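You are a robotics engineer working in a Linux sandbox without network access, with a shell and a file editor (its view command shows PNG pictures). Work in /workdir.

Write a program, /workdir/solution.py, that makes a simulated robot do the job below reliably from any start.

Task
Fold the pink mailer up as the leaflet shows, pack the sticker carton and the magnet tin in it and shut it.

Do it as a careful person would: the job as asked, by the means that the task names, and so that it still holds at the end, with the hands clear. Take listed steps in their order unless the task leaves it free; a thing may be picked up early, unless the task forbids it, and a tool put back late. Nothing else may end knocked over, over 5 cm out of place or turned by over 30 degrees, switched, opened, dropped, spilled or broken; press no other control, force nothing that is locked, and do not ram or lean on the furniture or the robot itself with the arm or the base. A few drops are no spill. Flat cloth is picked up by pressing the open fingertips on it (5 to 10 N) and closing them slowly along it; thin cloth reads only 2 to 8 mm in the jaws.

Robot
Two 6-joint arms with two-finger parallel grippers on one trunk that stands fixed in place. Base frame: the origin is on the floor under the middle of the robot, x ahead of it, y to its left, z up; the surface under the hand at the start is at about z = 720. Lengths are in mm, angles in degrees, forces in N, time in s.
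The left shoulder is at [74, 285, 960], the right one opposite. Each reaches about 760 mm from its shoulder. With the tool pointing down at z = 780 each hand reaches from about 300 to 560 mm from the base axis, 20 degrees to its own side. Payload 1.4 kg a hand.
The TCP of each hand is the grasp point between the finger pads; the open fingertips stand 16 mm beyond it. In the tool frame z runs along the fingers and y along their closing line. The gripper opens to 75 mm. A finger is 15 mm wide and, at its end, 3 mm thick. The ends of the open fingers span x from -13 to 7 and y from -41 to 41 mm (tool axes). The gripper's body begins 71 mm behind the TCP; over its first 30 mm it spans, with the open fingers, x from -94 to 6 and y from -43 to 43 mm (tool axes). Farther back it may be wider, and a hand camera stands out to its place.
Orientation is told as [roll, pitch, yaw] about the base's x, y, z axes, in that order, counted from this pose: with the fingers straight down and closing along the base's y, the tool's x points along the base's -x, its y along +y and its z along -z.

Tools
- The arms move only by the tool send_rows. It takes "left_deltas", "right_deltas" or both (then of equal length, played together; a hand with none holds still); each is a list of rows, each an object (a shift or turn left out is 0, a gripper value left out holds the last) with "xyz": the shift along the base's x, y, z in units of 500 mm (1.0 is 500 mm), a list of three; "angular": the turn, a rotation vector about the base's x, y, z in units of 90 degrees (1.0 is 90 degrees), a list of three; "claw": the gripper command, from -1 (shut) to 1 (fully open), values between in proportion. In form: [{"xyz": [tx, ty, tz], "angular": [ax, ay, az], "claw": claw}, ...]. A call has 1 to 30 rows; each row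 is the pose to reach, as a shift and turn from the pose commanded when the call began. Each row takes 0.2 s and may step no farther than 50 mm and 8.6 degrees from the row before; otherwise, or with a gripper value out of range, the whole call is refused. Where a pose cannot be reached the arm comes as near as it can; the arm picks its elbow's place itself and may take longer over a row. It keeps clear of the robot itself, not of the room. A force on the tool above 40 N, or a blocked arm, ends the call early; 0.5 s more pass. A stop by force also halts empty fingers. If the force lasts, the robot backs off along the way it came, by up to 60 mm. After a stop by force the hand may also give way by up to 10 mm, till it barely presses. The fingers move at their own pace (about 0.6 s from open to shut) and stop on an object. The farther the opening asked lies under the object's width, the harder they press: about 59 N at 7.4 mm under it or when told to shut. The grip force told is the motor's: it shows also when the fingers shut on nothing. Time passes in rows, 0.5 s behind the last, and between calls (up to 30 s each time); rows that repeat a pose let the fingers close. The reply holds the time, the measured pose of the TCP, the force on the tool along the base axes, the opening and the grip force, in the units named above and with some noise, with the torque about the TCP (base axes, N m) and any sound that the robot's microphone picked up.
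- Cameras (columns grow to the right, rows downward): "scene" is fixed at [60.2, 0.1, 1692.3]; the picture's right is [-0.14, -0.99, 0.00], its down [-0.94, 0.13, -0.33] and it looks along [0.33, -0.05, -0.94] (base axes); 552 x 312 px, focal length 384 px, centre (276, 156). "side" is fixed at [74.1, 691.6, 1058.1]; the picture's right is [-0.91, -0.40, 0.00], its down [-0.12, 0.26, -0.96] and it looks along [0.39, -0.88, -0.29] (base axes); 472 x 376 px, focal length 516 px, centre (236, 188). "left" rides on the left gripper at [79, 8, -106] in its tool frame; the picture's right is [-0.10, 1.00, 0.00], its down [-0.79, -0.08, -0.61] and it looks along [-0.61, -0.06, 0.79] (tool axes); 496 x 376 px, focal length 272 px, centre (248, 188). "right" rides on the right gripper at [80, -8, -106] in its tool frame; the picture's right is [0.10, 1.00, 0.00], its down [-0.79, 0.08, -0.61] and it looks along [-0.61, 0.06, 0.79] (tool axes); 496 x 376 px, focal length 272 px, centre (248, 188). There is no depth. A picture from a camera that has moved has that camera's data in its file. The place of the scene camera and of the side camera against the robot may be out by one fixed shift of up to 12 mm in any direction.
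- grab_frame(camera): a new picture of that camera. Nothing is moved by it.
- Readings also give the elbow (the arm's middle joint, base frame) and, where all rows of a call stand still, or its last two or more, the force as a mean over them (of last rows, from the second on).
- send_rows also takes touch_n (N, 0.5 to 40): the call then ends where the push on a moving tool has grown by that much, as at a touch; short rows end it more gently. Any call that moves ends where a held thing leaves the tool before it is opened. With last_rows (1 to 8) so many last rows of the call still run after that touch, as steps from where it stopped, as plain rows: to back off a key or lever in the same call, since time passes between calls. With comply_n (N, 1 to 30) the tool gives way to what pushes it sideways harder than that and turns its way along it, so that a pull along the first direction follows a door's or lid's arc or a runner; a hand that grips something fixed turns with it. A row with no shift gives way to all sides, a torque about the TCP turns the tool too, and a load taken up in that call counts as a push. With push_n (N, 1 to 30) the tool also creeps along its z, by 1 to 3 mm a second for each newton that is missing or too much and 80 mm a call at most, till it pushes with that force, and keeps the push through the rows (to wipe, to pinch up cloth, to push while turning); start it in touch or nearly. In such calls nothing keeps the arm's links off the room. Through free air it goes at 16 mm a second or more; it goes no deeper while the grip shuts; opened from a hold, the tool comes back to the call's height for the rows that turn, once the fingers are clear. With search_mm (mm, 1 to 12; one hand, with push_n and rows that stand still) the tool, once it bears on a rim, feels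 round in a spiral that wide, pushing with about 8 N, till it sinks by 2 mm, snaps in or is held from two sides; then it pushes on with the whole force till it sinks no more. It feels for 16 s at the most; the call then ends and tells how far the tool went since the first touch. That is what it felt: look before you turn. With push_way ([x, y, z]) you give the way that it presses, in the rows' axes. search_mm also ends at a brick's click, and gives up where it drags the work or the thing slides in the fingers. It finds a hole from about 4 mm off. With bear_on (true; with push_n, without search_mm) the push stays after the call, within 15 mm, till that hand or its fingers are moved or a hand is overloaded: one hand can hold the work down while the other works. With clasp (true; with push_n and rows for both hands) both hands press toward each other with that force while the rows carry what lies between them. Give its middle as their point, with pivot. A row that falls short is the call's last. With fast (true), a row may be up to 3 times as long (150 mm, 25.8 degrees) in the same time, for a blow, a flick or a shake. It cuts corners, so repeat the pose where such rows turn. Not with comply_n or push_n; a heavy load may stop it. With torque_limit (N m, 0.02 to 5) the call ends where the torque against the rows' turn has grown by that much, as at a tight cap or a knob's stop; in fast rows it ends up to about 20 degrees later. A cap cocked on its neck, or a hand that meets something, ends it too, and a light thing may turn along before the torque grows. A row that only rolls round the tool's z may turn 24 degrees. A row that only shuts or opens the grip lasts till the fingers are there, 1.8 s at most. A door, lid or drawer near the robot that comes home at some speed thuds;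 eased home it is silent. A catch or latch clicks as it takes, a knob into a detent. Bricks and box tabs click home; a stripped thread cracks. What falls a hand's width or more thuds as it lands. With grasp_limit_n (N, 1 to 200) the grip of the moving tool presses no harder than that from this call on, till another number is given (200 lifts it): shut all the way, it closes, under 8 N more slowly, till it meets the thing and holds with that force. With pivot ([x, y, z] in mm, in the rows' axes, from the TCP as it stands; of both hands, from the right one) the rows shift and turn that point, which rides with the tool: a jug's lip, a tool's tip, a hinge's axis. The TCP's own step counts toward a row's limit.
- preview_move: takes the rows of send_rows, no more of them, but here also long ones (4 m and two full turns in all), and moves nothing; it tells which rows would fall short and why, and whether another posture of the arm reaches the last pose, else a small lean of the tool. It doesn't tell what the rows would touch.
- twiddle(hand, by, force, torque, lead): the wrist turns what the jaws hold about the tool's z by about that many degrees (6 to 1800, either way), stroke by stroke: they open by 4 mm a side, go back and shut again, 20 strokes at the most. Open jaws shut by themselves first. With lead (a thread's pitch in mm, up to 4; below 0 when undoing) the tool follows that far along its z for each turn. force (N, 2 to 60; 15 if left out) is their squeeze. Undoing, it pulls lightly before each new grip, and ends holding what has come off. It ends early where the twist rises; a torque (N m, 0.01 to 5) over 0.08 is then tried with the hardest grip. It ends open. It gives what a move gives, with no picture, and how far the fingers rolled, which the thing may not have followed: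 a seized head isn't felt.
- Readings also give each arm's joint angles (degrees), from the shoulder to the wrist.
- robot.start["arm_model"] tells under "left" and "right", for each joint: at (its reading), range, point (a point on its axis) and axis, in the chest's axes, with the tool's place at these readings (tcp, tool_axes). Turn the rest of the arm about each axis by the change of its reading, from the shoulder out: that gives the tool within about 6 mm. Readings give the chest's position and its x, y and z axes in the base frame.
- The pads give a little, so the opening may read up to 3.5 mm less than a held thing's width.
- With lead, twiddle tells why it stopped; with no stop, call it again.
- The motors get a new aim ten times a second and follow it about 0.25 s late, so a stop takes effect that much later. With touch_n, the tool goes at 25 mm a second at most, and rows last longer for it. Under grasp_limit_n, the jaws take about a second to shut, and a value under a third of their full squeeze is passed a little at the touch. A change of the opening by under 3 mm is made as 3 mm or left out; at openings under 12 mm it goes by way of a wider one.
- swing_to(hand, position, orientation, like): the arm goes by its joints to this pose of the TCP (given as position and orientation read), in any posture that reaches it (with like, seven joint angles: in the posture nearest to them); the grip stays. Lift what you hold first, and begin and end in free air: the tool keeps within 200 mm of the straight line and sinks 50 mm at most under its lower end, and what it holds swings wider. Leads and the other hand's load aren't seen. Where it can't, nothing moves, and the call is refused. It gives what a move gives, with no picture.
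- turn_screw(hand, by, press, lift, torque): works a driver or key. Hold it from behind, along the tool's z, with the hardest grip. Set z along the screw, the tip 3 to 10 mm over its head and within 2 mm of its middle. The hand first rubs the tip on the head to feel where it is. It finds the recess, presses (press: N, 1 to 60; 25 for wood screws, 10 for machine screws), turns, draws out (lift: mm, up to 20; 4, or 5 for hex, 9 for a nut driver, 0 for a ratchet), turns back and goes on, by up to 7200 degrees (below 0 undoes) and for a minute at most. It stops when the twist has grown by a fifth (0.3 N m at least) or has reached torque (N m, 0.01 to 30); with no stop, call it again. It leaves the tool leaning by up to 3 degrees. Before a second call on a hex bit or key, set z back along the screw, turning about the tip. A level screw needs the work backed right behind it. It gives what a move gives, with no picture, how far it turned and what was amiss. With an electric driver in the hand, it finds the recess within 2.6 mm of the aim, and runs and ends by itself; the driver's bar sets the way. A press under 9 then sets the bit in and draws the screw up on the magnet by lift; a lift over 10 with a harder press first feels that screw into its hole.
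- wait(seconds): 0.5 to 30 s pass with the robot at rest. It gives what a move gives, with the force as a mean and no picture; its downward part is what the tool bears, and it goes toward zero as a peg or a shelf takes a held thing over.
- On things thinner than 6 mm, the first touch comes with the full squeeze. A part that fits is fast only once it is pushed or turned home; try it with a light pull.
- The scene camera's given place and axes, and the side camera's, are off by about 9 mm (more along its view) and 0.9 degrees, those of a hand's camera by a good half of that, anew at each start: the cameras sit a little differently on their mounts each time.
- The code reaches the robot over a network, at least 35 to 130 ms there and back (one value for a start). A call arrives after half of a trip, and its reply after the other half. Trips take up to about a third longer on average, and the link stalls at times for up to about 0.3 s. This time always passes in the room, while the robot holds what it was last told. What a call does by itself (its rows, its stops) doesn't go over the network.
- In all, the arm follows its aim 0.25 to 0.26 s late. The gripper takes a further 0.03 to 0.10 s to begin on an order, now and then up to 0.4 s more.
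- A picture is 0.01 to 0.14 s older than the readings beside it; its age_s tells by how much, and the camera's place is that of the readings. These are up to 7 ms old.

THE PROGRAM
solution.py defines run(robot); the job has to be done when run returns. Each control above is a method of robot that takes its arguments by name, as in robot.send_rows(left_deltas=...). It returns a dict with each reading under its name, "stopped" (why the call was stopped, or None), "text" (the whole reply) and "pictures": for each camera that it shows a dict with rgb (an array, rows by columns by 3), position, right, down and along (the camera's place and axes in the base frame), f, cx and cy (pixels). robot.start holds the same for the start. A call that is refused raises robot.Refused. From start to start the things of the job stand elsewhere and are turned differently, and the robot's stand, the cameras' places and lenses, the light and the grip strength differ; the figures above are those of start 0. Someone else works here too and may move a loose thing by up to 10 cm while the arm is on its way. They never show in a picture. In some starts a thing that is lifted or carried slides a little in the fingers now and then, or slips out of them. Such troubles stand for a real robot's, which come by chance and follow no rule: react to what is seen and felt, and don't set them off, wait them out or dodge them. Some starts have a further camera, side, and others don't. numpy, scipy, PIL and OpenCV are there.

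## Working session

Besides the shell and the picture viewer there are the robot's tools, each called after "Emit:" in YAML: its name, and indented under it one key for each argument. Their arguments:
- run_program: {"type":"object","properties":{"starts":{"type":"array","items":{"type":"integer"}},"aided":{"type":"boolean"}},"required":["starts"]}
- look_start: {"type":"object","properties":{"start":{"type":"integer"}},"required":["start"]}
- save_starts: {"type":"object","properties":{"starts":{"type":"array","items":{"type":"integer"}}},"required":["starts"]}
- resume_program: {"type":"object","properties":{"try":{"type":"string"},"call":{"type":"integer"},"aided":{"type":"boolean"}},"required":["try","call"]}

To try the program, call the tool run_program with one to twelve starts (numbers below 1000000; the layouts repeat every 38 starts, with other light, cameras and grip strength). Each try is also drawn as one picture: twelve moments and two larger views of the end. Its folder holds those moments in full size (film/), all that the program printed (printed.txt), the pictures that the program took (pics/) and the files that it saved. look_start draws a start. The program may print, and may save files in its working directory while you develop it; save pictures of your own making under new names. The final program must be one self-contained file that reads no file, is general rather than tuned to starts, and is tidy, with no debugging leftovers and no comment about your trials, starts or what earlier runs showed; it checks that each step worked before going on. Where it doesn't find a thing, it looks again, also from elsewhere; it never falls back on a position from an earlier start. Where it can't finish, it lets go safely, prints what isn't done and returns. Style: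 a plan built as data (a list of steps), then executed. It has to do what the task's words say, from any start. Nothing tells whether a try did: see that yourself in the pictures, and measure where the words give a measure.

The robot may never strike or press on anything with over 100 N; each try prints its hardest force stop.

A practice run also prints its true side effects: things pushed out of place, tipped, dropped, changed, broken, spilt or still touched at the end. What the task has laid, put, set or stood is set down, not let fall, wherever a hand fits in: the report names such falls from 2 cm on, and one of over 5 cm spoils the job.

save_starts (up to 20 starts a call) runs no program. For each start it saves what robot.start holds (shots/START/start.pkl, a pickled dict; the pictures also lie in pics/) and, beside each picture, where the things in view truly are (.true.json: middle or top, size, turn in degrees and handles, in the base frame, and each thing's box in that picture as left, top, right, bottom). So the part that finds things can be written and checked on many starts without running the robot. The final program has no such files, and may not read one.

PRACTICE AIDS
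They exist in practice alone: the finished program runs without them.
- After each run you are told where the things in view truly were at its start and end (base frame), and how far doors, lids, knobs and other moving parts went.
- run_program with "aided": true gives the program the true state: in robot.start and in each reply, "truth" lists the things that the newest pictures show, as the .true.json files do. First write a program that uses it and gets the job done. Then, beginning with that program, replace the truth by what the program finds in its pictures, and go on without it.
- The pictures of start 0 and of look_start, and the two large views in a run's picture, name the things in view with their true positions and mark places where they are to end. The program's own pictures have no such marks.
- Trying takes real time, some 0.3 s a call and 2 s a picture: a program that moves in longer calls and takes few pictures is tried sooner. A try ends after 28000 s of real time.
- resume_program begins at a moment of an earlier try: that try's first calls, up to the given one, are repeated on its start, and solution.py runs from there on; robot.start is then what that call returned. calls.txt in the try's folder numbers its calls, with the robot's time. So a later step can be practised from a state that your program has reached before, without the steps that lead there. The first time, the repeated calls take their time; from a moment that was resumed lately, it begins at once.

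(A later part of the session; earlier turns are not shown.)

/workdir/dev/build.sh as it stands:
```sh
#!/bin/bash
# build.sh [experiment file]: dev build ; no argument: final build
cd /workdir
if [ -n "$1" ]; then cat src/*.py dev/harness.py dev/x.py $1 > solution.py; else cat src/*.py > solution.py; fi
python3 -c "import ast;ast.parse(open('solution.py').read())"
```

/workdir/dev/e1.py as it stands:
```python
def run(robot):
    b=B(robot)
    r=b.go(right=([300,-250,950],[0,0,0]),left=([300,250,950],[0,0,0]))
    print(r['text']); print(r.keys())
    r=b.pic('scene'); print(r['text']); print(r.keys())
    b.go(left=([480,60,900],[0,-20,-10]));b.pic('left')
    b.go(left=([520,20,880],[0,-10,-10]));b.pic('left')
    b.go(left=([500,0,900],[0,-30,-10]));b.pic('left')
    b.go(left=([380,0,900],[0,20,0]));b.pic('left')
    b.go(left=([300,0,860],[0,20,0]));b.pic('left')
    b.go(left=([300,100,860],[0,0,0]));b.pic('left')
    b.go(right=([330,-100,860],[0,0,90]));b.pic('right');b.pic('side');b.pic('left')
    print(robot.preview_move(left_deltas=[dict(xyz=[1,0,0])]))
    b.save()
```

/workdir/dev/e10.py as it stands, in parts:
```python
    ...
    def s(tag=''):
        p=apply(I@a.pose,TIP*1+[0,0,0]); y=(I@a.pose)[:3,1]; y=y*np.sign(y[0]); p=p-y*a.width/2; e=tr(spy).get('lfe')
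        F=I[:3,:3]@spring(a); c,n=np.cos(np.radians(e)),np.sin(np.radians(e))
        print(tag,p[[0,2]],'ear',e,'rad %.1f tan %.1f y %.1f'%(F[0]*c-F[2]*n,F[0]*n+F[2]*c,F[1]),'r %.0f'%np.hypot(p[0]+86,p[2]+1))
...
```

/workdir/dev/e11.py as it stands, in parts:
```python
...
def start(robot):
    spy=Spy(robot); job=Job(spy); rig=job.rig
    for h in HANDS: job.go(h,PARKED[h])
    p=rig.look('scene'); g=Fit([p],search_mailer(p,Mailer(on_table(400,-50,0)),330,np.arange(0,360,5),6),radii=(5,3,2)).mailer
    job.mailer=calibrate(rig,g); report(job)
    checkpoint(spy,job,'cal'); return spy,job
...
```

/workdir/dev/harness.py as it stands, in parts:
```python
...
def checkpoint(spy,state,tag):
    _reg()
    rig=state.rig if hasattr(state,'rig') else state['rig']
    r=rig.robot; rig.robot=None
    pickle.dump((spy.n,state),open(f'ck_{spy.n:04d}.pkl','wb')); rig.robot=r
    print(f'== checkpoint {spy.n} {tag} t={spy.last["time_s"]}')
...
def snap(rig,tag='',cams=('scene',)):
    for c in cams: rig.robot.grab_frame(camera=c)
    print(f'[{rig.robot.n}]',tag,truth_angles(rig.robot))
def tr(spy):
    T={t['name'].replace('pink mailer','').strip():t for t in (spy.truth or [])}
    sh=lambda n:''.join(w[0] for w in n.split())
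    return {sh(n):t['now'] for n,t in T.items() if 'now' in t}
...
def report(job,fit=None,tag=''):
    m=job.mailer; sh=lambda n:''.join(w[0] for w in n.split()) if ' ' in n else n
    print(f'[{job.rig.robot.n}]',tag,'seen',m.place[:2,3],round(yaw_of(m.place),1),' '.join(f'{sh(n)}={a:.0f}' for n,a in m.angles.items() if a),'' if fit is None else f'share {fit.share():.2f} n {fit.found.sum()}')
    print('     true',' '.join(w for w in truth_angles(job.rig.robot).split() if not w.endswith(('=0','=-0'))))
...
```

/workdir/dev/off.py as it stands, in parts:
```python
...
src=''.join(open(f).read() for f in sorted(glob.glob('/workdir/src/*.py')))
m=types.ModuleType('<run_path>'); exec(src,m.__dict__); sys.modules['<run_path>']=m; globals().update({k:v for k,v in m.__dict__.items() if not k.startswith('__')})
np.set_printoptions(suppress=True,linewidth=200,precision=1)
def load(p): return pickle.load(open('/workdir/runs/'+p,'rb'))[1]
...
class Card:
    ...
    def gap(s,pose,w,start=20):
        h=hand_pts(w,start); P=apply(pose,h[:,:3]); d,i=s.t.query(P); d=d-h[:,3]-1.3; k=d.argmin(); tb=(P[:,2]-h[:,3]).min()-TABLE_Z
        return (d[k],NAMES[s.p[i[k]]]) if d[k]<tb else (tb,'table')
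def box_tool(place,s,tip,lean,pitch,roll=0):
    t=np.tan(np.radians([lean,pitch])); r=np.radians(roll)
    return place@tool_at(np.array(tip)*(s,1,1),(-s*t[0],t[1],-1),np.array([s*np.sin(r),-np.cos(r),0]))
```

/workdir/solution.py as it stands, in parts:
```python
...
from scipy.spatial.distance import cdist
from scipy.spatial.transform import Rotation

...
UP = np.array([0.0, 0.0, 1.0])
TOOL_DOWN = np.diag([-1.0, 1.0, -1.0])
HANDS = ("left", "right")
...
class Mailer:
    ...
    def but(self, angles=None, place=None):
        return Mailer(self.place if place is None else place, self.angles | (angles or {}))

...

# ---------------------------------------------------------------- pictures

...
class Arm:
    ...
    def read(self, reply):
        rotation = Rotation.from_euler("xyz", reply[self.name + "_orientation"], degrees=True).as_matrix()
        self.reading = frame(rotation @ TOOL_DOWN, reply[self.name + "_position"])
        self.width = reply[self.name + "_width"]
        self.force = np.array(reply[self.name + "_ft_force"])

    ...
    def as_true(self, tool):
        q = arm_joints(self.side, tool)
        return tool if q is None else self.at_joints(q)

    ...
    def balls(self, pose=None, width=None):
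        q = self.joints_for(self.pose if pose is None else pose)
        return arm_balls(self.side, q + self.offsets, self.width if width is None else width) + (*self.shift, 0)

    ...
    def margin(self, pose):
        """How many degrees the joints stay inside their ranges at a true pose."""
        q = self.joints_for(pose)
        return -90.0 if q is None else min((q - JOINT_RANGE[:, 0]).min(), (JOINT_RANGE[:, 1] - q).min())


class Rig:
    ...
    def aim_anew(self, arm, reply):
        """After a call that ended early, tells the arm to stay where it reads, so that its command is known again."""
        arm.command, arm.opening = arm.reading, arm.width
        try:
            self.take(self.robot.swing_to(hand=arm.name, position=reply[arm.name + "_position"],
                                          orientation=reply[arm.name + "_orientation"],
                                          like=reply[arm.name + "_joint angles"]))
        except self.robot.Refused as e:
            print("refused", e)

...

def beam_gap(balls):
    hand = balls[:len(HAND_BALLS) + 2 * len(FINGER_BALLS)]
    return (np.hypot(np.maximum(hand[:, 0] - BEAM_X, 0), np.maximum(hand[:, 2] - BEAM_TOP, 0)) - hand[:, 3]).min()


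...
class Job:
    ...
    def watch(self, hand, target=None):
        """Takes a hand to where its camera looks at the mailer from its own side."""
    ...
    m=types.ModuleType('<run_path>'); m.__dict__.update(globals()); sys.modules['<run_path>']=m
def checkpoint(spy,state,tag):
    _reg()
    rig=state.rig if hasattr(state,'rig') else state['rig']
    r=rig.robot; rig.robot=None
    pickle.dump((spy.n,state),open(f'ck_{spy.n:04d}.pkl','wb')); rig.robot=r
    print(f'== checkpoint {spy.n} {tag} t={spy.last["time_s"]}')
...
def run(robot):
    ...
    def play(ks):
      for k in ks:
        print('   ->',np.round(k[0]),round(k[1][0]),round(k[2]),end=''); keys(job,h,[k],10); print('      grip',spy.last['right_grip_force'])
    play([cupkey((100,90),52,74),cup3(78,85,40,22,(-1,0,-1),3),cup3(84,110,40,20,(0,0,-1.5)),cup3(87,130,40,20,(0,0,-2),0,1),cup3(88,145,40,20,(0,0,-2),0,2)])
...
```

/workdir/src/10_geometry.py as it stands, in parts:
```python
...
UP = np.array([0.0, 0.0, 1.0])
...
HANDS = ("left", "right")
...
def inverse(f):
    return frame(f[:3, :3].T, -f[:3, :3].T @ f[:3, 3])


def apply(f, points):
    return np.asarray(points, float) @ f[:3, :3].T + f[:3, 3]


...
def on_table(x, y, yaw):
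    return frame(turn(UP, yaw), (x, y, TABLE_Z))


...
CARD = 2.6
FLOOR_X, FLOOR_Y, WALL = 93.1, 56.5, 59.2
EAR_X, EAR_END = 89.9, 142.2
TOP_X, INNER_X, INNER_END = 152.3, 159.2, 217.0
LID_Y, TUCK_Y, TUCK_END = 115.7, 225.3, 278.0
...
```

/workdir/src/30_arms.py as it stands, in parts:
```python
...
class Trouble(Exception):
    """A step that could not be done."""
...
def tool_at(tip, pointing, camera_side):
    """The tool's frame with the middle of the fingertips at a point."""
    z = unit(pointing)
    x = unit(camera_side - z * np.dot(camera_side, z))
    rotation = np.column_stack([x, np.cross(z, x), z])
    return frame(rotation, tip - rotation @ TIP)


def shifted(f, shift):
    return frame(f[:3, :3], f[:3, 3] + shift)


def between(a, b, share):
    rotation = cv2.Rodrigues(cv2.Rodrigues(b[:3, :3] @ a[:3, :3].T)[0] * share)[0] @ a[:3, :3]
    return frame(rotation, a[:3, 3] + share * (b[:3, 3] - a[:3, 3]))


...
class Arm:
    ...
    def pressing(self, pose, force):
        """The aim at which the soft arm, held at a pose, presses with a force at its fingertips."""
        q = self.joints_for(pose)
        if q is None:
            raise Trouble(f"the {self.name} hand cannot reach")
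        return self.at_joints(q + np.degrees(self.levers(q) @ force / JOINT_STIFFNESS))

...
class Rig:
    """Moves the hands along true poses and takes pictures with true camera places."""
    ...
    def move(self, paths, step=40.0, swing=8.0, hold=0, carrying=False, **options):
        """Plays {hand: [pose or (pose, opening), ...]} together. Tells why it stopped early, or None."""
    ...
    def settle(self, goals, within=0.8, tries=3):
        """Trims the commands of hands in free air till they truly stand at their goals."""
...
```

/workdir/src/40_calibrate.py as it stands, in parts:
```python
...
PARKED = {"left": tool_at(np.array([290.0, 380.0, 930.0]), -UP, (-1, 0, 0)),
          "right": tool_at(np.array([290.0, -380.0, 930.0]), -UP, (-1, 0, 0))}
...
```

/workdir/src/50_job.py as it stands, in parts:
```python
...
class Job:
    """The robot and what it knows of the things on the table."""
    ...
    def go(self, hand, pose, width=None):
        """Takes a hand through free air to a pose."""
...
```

```bash
cd /workdir && cat > dev/dry.py <<'E'
"""kinematic dry run of solution.py (resumed experiments): catches crashes, reach and row limits"""
import sys,types,pickle,io,contextlib,os,traceback
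os.makedirs('/tmp/dry',exist_ok=True); os.chdir('/tmp/dry')
m=types.ModuleType('<run_path>'); sys.modules['<run_path>']=m; exec(compile(open('/workdir/solution.py').read(),'solution.py','exec'),m.__dict__); g=m.__dict__
import numpy as np; R=g['Rotation']
class Refused(Exception): pass
class Mock:
    Refused=Refused
    def __init__(s): s.start=pickle.load(open('/workdir/shots/19/start.pkl','rb')); s.job=None; s.t=0; s.low=99
    def reply(s):
        r={'time_s':s.t,'stopped':None,'text':''}
        for h in g['HANDS']:
            T=s.P[h]; r[h+'_position']=T[:3,3]; r[h+'_orientation']=R.from_matrix(T[:3,:3]@g['TOOL_DOWN'].T).as_euler('xyz',degrees=True)
            r[h+'_width']=s.W[h]; r[h+'_ft_force']=[0,0,0]; r[h+'_torque']=[0,0,0]; r[h+'_grip_force']=0; r[h+'_joint angles']=[0]*7
        return r
    def send_rows(s,**k):
        for h in g['HANDS']:
            T0=last=s.P[h]
            for row in k.get(h+'_deltas',[]):
                T=g['frame'](R.from_rotvec(np.array(row['angular'])*90,degrees=True).as_matrix()@T0[:3,:3],T0[:3,3]+500*np.array(row['xyz']))
                d,a=g['apart'](last,T)
                if d>50 or a>8.6: raise Refused(f'step {d:.0f} {a:.1f}')
                last=T; s.W[h]=(row['claw']+1)*37.5
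            s.P[h]=last
            a=s.job.arms[h]; B=a.balls(a.as_true(last),s.W[h])
            if g['beam_gap'](B)<0: print('!! beam',h,g['beam_gap'](B),file=sys.stderr)
        A=[a.balls(a.as_true(s.P[h]),s.W[h]) for h,a in s.job.arms.items()]
        if g['gap'](*A)<3: print('!! hands close %.0f'%g['gap'](*A),'call',s.job.rig.robot.n,file=sys.stderr)
        s.t+=.2*len(k.get('left_deltas') or k.get('right_deltas'))+.5
        return s.reply()
    def grab_frame(s,camera): return {'pictures':{camera:s.start['pictures'].get(camera,s.start['pictures']['scene'])}}
    def wait(s,seconds): return s.reply()
mock=Mock(); _r=g['restore']
def restore(robot,path):
    spy,job=_r(robot,path); mock.job=job; mock.P={h:a.command.copy() for h,a in job.arms.items()}; mock.W={h:a.width for h,a in job.arms.items()}; return spy,job
g['restore']=restore
def track(self,cameras=("scene","left","right"),*a,**k):
    for h in g['HANDS']:
        if h in cameras: self.watch(h)
g['Job'].track=track; g['overlay']=lambda *a:None; g['checkpoint']=lambda *a:None
out=io.StringIO()
try:
    with contextlib.redirect_stdout(out): g['run'](mock)
    print('dry ok t=%.0f'%mock.t,[l for l in out.getvalue().split('\n') if 'tight' in l])
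except Exception: print(out.getvalue()[-300:]); print(traceback.format_exc()[-900:])
E
cat > v/t4.py <<'E'
exec(open('/workdir/dev/off.py').read())
job=load('033_start19/ck_0270.pkl'); arm=job.arms['right']; m=job.mailer.but({'back':70,'right outer':57,'right top':26,'right inner':50,'right front ear':88})
C=Card(m,['back','floor'])
for o in ((62,-15,0),(60,0,0),(60,10,0),(65,10,0),(55,0,20),(60,0,30),(70,20,0),(70,30,0),(60,20,-20),(50,-10,30),(50,0,0)):
    print(o,[(round(arm.margin(T)),round(C.gap(T,0)[0]),C.gap(T,0)[1][-8:]) for T in (box_tool(m.place,1,p,*o) for p in ((130,100,40),(75,100,28),(75,67,28)))])
E
python3 v/t4.py
```

```text
(62, -15, 0) [(-2, 33, 'table'), (15, 3, 'ght wing'), (28, 1, 'ght wing')]
(60, 0, 0) [(30, 37, 'ght wing'), (31, 1, 'ght wing'), (31, 0, 'back ear')]
(60, 10, 0) [(31, 37, 'ght wing'), (33, 1, 'ght wing'), (33, 0, 'back ear')]
(65, 10, 0) [(26, 34, 'table'), (28, 2, 'ght wing'), (28, 0, 'ht outer')]
(55, 0, 20) [(35, 33, 'ght wing'), (36, -5, 'ght wing'), (36, -2, 'ght wing')]
(60, 0, 30) [(30, 37, 'ght wing'), (31, 0, 'ght wing'), (31, 0, 'ght wing')]
(70, 20, 0) [(21, 26, 'table'), (24, 4, 'ght wing'), (25, -1, 'ht inner')]
(70, 30, 0) [(23, 25, 'table'), (27, 5, 'ght wing'), (27, 0, 'ht outer')]
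(60, 20, -20) [(32, 35, 'table'), (35, 0, 'ght wing'), (35, 0, 'back ear')]
(50, -10, 30) [(21, 25, 'ght wing'), (22, -9, 'ght wing'), (40, -13, 'ght wing')]
(50, 0, 0) [(40, 29, 'ght wing'), (41, -8, 'ght wing'), (41, -7, 'ght wing')]
```

```bash
cd /workdir && sed -i "s/else: ks=\[((140,105,50),(62,-15,0),0).*/else: ks=[((125,105,40),(62,0,0),0),((85,100,25),(62,0,0),0),((85,63,25),(62,0,0),0,(0,-f-1,0))]/" dev/x.py && cat > dev/b.sh <<'E'
#!/bin/bash
cd /workdir && dev/build.sh dev/$1.py && python3 dev/dry.py
E
chmod +x dev/b.sh; dev/b.sh e17
```

```text
dry ok t=30 []
```

Emit:
resume_program:
  try: "033_start19"
  call: 270
  aided: true

```text
start 19: the program crashed; ended at 413 s after 22 calls; force stops 1, the hardest at 81 N; side effects: order box is still touched; picture: runs/036_start19/film.png
truly, at the start (base frame, mm): pink mailer middle [436.0, -38.0, 721.0], turned -84.0 degrees; sticker carton middle [576.0, 327.0, 728.0], turned -65.0 degrees; pink mailer inside top [440.0, -37.0, 723.0], turned -84.0 degrees; magnet tin middle [585.0, -243.0, 728.0], turned -157.0 degrees; pink mailer left front ear middle [339.0, 67.0, 721.0], turned to -0.0 degrees (shut 90.0, open 0.0); pink mailer left inner wall middle [415.0, 149.0, 721.0], turned to 0.0 degrees (shut 90.0, open 0.0); pink mailer left wall top middle [418.0, 117.0, 721.0], turned to 0.0 degrees (shut 90.0, open 0.0); pink mailer left outer wall middle [422.0, 85.0, 721.0], turned to -0.0 degrees (shut 90.0, open 0.0); pink mailer front wall middle [351.0, -47.0, 721.0], turned to -0.0 degrees (shut 90.0, open 0.0); pink mailer left back ear middle [507.0, 86.0, 721.0], turned to 0.0 degrees (shut 90.0, open 0.0); pink mailer back wall middle [521.0, -28.0, 721.0],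 turned to -0.0 degrees (shut 90.0, open 0.0); pink mailer left lid wing middle [594.0, 85.0, 721.0], turned to 0.0 degrees (shut 90.0, open 0.0); pink mailer right front ear middle [365.0, -161.0, 721.0], turned to 0.0 degrees (shut 90.0, open 0.0); pink mailer right outer wall middle [450.0, -160.0, 721.0], turned to -0.0 degrees (shut 90.0, open 0.0); pink mailer right inner wall middle [457.0, -225.0, 721.0], turned to 0.0 degrees (shut 90.0, open 0.0); pink mailer lid middle [605.0, -19.0, 721.0], turned to 0.0 degrees (shut 90.0, open 0.0)
truly, at the end (base frame, mm): pink mailer middle [384.0, -12.0, 721.0], turned -101.0 degrees; sticker carton middle [576.0, 327.0, 728.0], turned -65.0 degrees; pink mailer inside top [388.0, -13.0, 723.0], turned -101.0 degrees; magnet tin middle [585.0, -243.0, 728.0], turned -157.0 degrees; pink mailer right inner wall middle [362.0, -119.0, 799.0], turned to 65.7 degrees (shut 90.0, open 0.0); pink mailer front wall middle [328.0, -1.0, 751.0], turned to 88.6 degrees (shut 90.0, open 0.0); pink mailer left outer wall middle [408.0, 108.0, 722.0], turned to 0.3 degrees (shut 90.0, open 0.0); pink mailer left front ear middle [335.0, 110.0, 749.0], turned to -35.4 degrees (shut 90.0, open 0.0); pink mailer right wall top middle [359.0, -137.0, 774.0], turned to 8.6 degrees (shut 90.0, open 0.0); pink mailer back wall middle [451.0, -26.0, 749.0], turned to 65.8 degrees (shut 90.0, open 0.0); pink mailer right front ear middle [334.0, -94.0, 750.0], turned to 89.7 degrees (shut 90.0, open 0.0); pink mailer right outer wall middle [362.0, -120.0, 746.0], turned to 56.9 degrees (shut 90.0, open 0.0); pink mailer left back ear middle [475.0, 86.0, 746.0], turned to -5.4 degrees (shut 90.0, open 0.0); pink mailer left wall top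 middle [415.0, 140.0, 722.0], turned to -0.3 degrees (shut 90.0, open 0.0); pink mailer right back ear middle [410.0, -113.0, 757.0], turned to 81.5 degrees (shut 90.0, open 0.0); pink mailer right lid wing middle [463.0, -129.0, 829.0], turned to 39.7 degrees (shut 90.0, open 0.0)
truly, parts that move: pink mailer left front ear turns from 90 (shut) to 0 (open) degrees: -0 at the start, -35.4 to -0 on the way, -35.4 at the end; pink mailer left inner wall turns from 90 (shut) to 0 (open) degrees: 0 at the start, 0 to 0 on the way, -0 at the end; pink mailer left wall top turns from 90 (shut) to 0 (open) degrees: 0 at the start, -0.3 to 0.1 on the way, -0.3 at the end; pink mailer left outer wall turns from 90 (shut) to 0 (open) degrees: -0 at the start, -0 to 0.3 on the way, 0.3 at the end; pink mailer front wall turns from 90 (shut) to 0 (open) degrees: -0 at the start, -0 to 88.7 on the way, 88.6 at the end; pink mailer left back ear turns from 90 (shut) to 0 (open) degrees: 0 at the start, -5.4 to 0 on the way, -5.4 at the end; pink mailer back wall turns from 90 (shut) to 0 (open) degrees: -0 at the start, -0 to 90 on the way, 65.8 at the end; pink mailer left lid wing turns from 90 (shut) to 0 (open) degrees: 0 at the start, 0 to 0 on the way, 0 at the end
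[271]  box [410.0, 1.0, 721.0] yaw -90.0 tilt 0 bw=65 fw=78 lbe=-5 lfe=-34 liw=-0 low=0 lwt=0 rbe=82 rfe=90 riw=50 row=57 rwt=26
  272 r(127,105,41) w0 F(-1,1,-0) | fw=78 rbe=82 lfe=-34 bw=65 rwt=26 row=57 lbe=-5 riw=50 rfe=90 x=410 yaw=-90
  273 r(86,63,22) w0 F(-0,-3,-0) | rbe=87 row=56 bw=90
  274 r(124,105,39) w0 F(1,-1,1) | rbe=82 bw=77
  275 r(52,-106,79) w0 F(-3,1,-4) | l=-5
  276 r(51,-84,44) w0 F(0,4,-0) | riw=66 row=53 rwt=34
  277 r(51,-105,72) w0 F(1,0,1) | riw=50 rwt=26
  278 r(149,1,82) w74 F(-0,-0,-0) | 
   -> [123.   0.  61.] 52 74  279 r(124,2,64) w74 F(-1,-0,-1) | 
      grip 0.2
   -> [83.  0. 50.] 56 68  280 r(84,1,51) w69 F(-2,-0,-1) | rwt=30 riw=57 row=73 rbe=84
      grip 0.0
   -> [76.  0. 38.] 41 55  281 r(78,-1,38) w56 F(-0,-0,-2) | rwt=37 riw=72 row=83 rbe=99 bw=74 rlw=-3
      grip 0.6
   -> [76.  0. 30.] 27 43  282 r(76,-0,42) w44 F(-2,1,-7) | rwt=19 riw=91 row=90 rbe=110 bw=76
      grip 6.4
   -> [79.  0. 25.] 17 33  283 r(76,-2,44) w36 F(-0,1,-11) | rwt=6 riw=105 row=92 rfe=101 rbe=112 rlw=2
      grip 30.4
== checkpoint 283 half t=403.0
   -> [83.  0. 21.] 5 23  286 r(76,-1,48) w31 F(0,1,-12) | rwt=-10 riw=120 rfe=109 rbe=109 rlw=55
      grip 48.3
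   -> [86.  0. 19.] -4 17  287 r(76,-0,50) w30 F(1,1,-13) | rbe=107 rlw=71 y=2
      grip 56.7
   -> [90.  0. 19.] -12 6  288 r(76,-0,50) w30 F(3,2,-13) | rwt=1 riw=114 row=94 rlw=82
      grip 57.1
== checkpoint 288 squeezed t=406.8
  289 r(81,1,48) w34 F(0,1,-10) | rwt=15 riw=103 rfe=107 rbe=97 bw=65 rlw=64
  290 r(92,-18,62) w33 F(1,3,11) | rwt=17 riw=95 row=81 rfe=90 rbe=86 bw=74 rlw=66 x=406 y=-1 yaw=-92
   [291] stopped: stopped in row 6 (left hand): the force on the tool passed its limit at 81 N (the readings are from after the stop); the commanded pose is now the measured one
Traceback (most recent call last):
  File "solution.py", line 1166, in run
    spy.trace=None; job.watch(h); snap(rig,'',('right','scene')); checkpoint(spy,job,'rolled')
                    ~~~~~~~~~^^^
  File "solution.py", line 889, in watch
    return self.go(hand, pose)
           ~~~~~~~^^^^^^^^^^^^
  File "solution.py", line 876, in go
    raise Trouble(f"the {hand} hand met something on its way")
<run_path>.Trouble: the right hand met something on its way
```

```bash
cd /workdir && cp src/60_folding.py src_old/60_folding_v1.py && cat > src/60_folding.py <<'E'

# ---------------------------------------------------------------- strokes
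# Strokes are told in the mailer's frame, mirrored so that x points to one chosen end of it. An attitude is how far
# the wrist leans toward that end and toward the front, and how far the camera is turned from the front to that end.

Key = namedtuple("Key", "tip attitude width force", defaults=(0.0, (0.0, 0.0, 0.0)))
END = {"left": -1, "right": 1}
OUT, BACK = np.array([1.0, 0.0, 0.0]), np.array([0.0, 1.0, 0.0])


def ray(way, angle, length=1.0, toward=UP):
    """A way turned toward another, square to it, by an angle."""
    return length * (np.cos(np.radians(angle)) * way + np.sin(np.radians(angle)) * toward)


class Hand:
    """One hand at work on the mailer as it lies now."""

    def __init__(self, job, name, end=None):
        self.job, self.rig, self.name, self.arm = job, job.rig, name, job.arms[name]
        self.mirror = np.array([end or END[name], 1, 1])

    def pose(self, key, place=None):
        lean, pitch, roll = np.radians(key.attitude)
        return (self.job.mailer.place if place is None else place) @ tool_at(
            self.mirror * key.tip, self.mirror * (-np.tan(lean), np.tan(pitch), -1),
            self.mirror * (np.sin(roll), -np.cos(roll), 0))

    @property
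    def tip(self):
        return self.mirror * apply(inverse(self.job.mailer.place), self.arm.tip)

    def stroke(self, keys, step=10.0, **options):
        axes = self.job.mailer.place[:3, :3] * self.mirror
        path = [(self.arm.pressing(self.pose(key), axes @ key.force), key.width) for key in keys]
        if self.rig.move({self.name: path}, step=step, **options):
            raise Trouble(f"the {self.name} hand was stopped")

    def reach(self, key, back=45.0):
        """Comes to a pose in free air along the fingers."""
        pose = self.pose(key)
        self.job.go(self.name, shifted(pose, -back * pose[:3, 2]), key.width)
        self.stroke([key], 15)
        self.rig.settle({self.name: pose}, 1.5)

    def set_down(self, tip, attitude, force, width=0.0):
        """Sets the fingertips down and keeps them pressed there."""
        self.reach(Key(tip + 10 * UP, attitude, width), 40)
        self.stroke([Key(tip - 3 * UP, attitude, width), Key(tip, attitude, width, -force * UP)], 6)

    def withdraw(self, back=70.0, width=None):
        """Stops pressing and draws the fingers straight back."""
        pose, width = self.arm.pose, self.arm.opening if width is None else width
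        self.rig.move({self.name: [(pose, width), (shifted(pose, -back * pose[:3, 2]), width)]}, step=15)

    def peel(self, crease, way, length, attitude):
        """Lifts a flat flap: the shut fingers slide on the table against its edge, and carry that up by friction."""
        self.set_down(crease + (length + 11) * way, attitude, 5)
        forces = (-3 * way - 5 * UP, -6 * way - 5 * UP, -5 * way)
        keys = [Key(crease + (length + 2.5) * way, attitude, 0, force) for force in forces]
        keys += [Key(crease + ray(way, a, length + 2.5), attitude, 0, ray(way, a, -4.5) + ray(way, a + 90, 0.7))
                 for a in (5, 10, 18, 28)]
        self.stroke(keys, 6)


# ---------------------------------------------------------------- folding

def lay_over(hand, crease, way, attitude, start):
    """Pushes a raised wall over till it lies nearly flat on the floor, so that it springs back to upright."""
    def key(angle, radius, force=0.0):
        return Key(crease + ray(way, angle, radius), attitude, 0, ray(way, angle + 90, force))

    arc = ((20, 50, 1.5), (40, 48, 2.5), (60, 45, 3), (90, 45, 4), (115, 45, 5), (132, 45, 6.5), (145, 45, 12), (155, 45, 17),
           (165, 45, 21))
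    hand.stroke([key(*point) for point in arc if point[0] >= start], 8, hold=2)
    hand.stroke([key(angle, 45) for angle in (155, 140, 120, 100, 80, 60)] + [key(35, 75)], 9)


def raise_front(job, holder, worker):
    crease, way = np.array([25, -FLOOR_Y, 0]), -BACK
    holder.set_down(np.array([25, 22, CARD]), (0, -28, 90), 28)
    worker.peel(crease, way, WALL, (0, 8, 90))
    worker.stroke([Key(crease + ray(way, 42, 55), (0, 32, 90), 0, ray(way, 42, -2) + ray(way, 132, 2))], 8)
    lay_over(worker, crease, way, (0, 38, 90), 60)
    worker.withdraw()
    holder.withdraw()


def raise_back(job, holder, worker):
    crease, way, attitude = np.array([25, FLOOR_Y, 0]), BACK, (0, -45, 90)
    holder.set_down(np.array([25, -14, CARD]), (0, 18, 90), 28)
    worker.peel(np.array([25, TUCK_Y, 0]), way, TUCK_END - TUCK_Y, (0, -8, 90))
    lid_over = ((200, 14, 0.5), (190, 30, 0.8), (180, 52, 1), (160, 58, 1.3), (110, 63, 2), (70, 66, 3))
    worker.stroke([Key(crease + ray(way, angle, radius), attitude, 0, ray(way, angle + 90, force) - ray(way, angle, 0.6 * force))
                   for radius, angle, force in lid_over], 12)
    worker.stroke([Key(crease + out * way + up * UP, attitude) for out, up in ((60, 60), (100, 50), (85, 10))], 15)
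    worker.stroke([Key(crease + out * way + CARD / 2 * UP, attitude) for out in (72, 48)], 7)
    lay_over(worker, crease, way, attitude, 20)
    worker.stroke([Key(crease + out * way + 25 * UP, attitude) for out in (110, 200)], 20)
    holder.withdraw(90)


def hold_floor(holder):
    holder.set_down(np.array([42, -12, CARD]), (0, 18, 0), 25, 30)


def fold_ear(job, hand, wall):
    """Pushes an ear round, low down so that its wall is not tilted, till it lies nearly against the wall."""
    name, away = f"{hand.name} {wall} ear", BACK if wall == "back" else -BACK
    hinge = EAR_X * OUT + FLOOR_Y * away + ray(away, job.mailer.angles[wall], 14)

    def key(angle, force=0.0, off=7.0, radius=38.0):
        attitudes = ((50, 0, 0), (50, 30, -25), (32, 40, 25)) if wall == "back" else ((45, 25, -10), (45, 10, -20), (45, 10, -20))
        attitude = [np.interp(angle, (0, 90, 160), column) for column in zip(*attitudes)]
        push = ray(OUT, angle + 90, 1, -away)
        return Key(hinge + ray(OUT, angle, radius, -away) - off * push, attitude, 0, force * push)

    splay = (EAR_END - EAR_X) * np.sin(np.radians(max(0, -job.mailer.angles[name])))
    hand.reach(key(0, off=splay + (22 if wall == "back" else 38), radius=27))
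    hand.stroke([key(0, 0.5, 15, 30)] + [key(angle, 0.5 + angle / 100) for angle in range(16, 161, 16)])
    hand.stroke([key(angle) for angle in (140, 120, 100, 80, 60)] + [key(55, off=35)], 15)
    job.mailer = job.mailer.but({name: 85.0})


def cup(outer, roll, width=None, lean=None, force=(0, 0, 0), sink=0.0):
    """The key with one fingertip on the side's inner wall and the other behind its outer wall, or at a width and lean."""
    inner = FLOOR_X * OUT + ray(OUT, outer, WALL) + ray(OUT, outer + roll / 2, INNER_X - TOP_X) + ray(OUT, outer + roll, 34)
    inner += ray(OUT, outer + roll - 90, CARD / 2) + (CARD / 2 - sink) * UP
    if width is None:
        across = (FLOOR_X + CARD / 2) * OUT + ray(OUT, outer, 27) - inner
        width, lean = np.linalg.norm(across), np.degrees(np.arctan2(-across[2], across[0]))
    return Key(inner + ray(OUT, -lean, width / 2), (lean, 10, 0), width, force)
E
sed -i '1s/.*/import re\nfrom collections import namedtuple/' src/10_geometry.py
cp dev/x.py dev/x_old.py; cat > dev/x.py <<'E'
def true_state(job):
    t=tr(job.rig.robot); M={'fw':'front','bw':'back','l':'lid','tf':'tuck'}
    for s in ('left','right'): M.update({s[0]+k:s+' '+v for k,v in dict(fe='front ear',be='back ear',ow='outer',wt='top',iw='inner',lw='wing').items()})
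    job.mailer=job.mailer.but({M[k]:v for k,v in t.items() if k in M})
def pinch_turn(job,hand,goal):
    m=job.mailer; fw=m.angles['front']
    k=Key(np.array([45,-FLOOR_Y,0])+ray(-BACK,fw,38),(12,90-fw,90),40)
    hand.reach(k,50); hand.rig.move({hand.name:[(hand.arm.aim,0.5)]},hold=3)
    hand.rig.move({hand.name:[shifted(hand.pose(k,between(m.place,goal,s)),2*UP) for s in np.linspace(0,1,9)[1:]]},step=15,swing=6)
    job.mailer=m.but(place=goal); hand.rig.move({hand.name:[(hand.arm.aim,40)]},hold=2); hand.withdraw(60)
def look(job,tag,cams=('scene','left','right')):
    spy=job.rig.robot; t=spy.__dict__.get('trace'); spy.trace=None
    for h in HANDS:
        if h in cams: job.watch(h)
    for c in cams[::-1]: spy.grab_frame(camera=c); true_state(job)
    fit=job.track(cams); report(job,fit,tag); checkpoint(spy,job,tag); spy.trace=t; return fit
def quiet(spy,f,*a):
    t=spy.__dict__.get('trace'); spy.trace=None; f(*a); spy.trace=t
_settle=Rig.settle
def _qs(self,*a,**k):
    t=self.robot.__dict__.get('trace'); self.robot.trace=None; _settle(self,*a,**k); self.robot.trace=t
Rig.settle=_qs
_go=Job.go
def _qg(self,*a,**k):
    t=self.rig.robot.__dict__.get('trace'); self.rig.robot.trace=None; _go(self,*a,**k); self.rig.robot.trace=t
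Job.go=_qg
E
cat > dev/e18.py <<'E'
def run(robot):
    spy,job=restore(robot,'025_start19/ck_0071.pkl'); rig=job.rig; snap(rig); spy.trace=job
    L,R=Hand(job,'left',-1),Hand(job,'right',-1)
    raise_front(job,L,R); look(job,'front')
    raise_back(job,R,L); look(job,'back')
    job.go('right',PARKED['right']); quiet(spy,pinch_turn,job,L,on_table(410,0,-90)); look(job,'turned')
    L,R=Hand(job,'left'),Hand(job,'right')
    for w,h in ((R,L),(L,R)):
        quiet(spy,hold_floor,h); fold_ear(job,w,'back'); fold_ear(job,w,'front'); w.withdraw(); h.withdraw(); look(job,'ears')
E
ls runs/025_start19/*.pkl; dev/b.sh e18
```

```text
runs/025_start19/ck_0026.pkl
runs/025_start19/ck_0071.pkl
0,-0) | 
   [101] ['']
  101 l(-59,46,-61) w0 F(-0,-0,0) | 
   [102] ['']
  102 l(-25,118,43) w0 F(0,-0,-0) | 
   [103] ['']
  103 l(-25,256,25) w0 F(0,0,0) | 
   [104] ['']
  104 r(-61,-88,15) w0 F(0,-0,0) | 
   [105] ['']
   [106] ['']
[109] back seen [426.4 -13.5] -3.6  
     true 
   [110] ['']

^^^^^^^^^^^^^^^^^^^^^^^^
  File "solution.py", line 1149, in quiet
    t=spy.__dict__.get('trace'); spy.trace=None; f(*a); spy.trace=t
                                                 ~^^^^
  File "solution.py", line 1139, in pinch_turn
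    hand.reach(k,50); hand.rig.move({hand.name:[(hand.arm.aim,0.5)]},hold=3)
    ~~~~~~~~~~^^^^^^
  File "solution.py", line 952, in reach
    self.job.go(self.name, shifted(pose, -back * pose[:3, 2]), key.width)
    ~~~~~~~~~~~^^^^^^^^^^^^^^^^^^^^^^^^^^^^^^^^^^^^^^^^^^^^^^^^^^^^^^^^^^
  File "solution.py", line 1156, in _qg
    t=self.rig.robot.__dict__.get('trace'); self.rig.robot.trace=None; _go(self,*a,**k); self.rig.robot.trace=t
                                                                       ~~~^^^^^^^^^^^^^
  File "solution.py", line 874, in go
    raise Trouble(f"the {hand} hand cannot reach")
<run_path>.Trouble: the left hand cannot reach
```

```bash
cd /workdir && ls && wc -l src/*.py dev/*.py
```

```text
dev
pics
runs
shots
solution.py
src
src_old
start0
v
   139 src/10_geometry.py
   289 src/20_vision.py
   262 src/30_arms.py
   103 src/40_calibrate.py
   117 src/50_job.py
   132 src/60_folding.py
    32 dev/base0.py
    22 dev/cal_a.py
    35 dev/cal_b.py
    38 dev/cal_c.py
    19 dev/dev_geo.py
    19 dev/dev_tab.py
    45 dev/dry.py
    14 dev/e1.py
    42 dev/e10.py
    59 dev/e11.py
    30 dev/e12.py
    29 dev/e13.py
    12 dev/e14.py
     8 dev/e15.py
    10 dev/e16.py
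    13 dev/e17.py
     9 dev/e18.py
    17 dev/e2.py
    19 dev/e3.py
    21 dev/e4.py
    21 dev/e5.py
    24 dev/e6.py
    23 dev/e7.py
    31 dev/e8.py
    37 dev/e9.py
    89 dev/harness.py
    23 dev/kfit.py
    18 dev/kin0.py
    11 dev/mont.py
    27 dev/off.py
    51 dev/util.py
    26 dev/x.py
    90 dev/x_old.py
  2006 total
```

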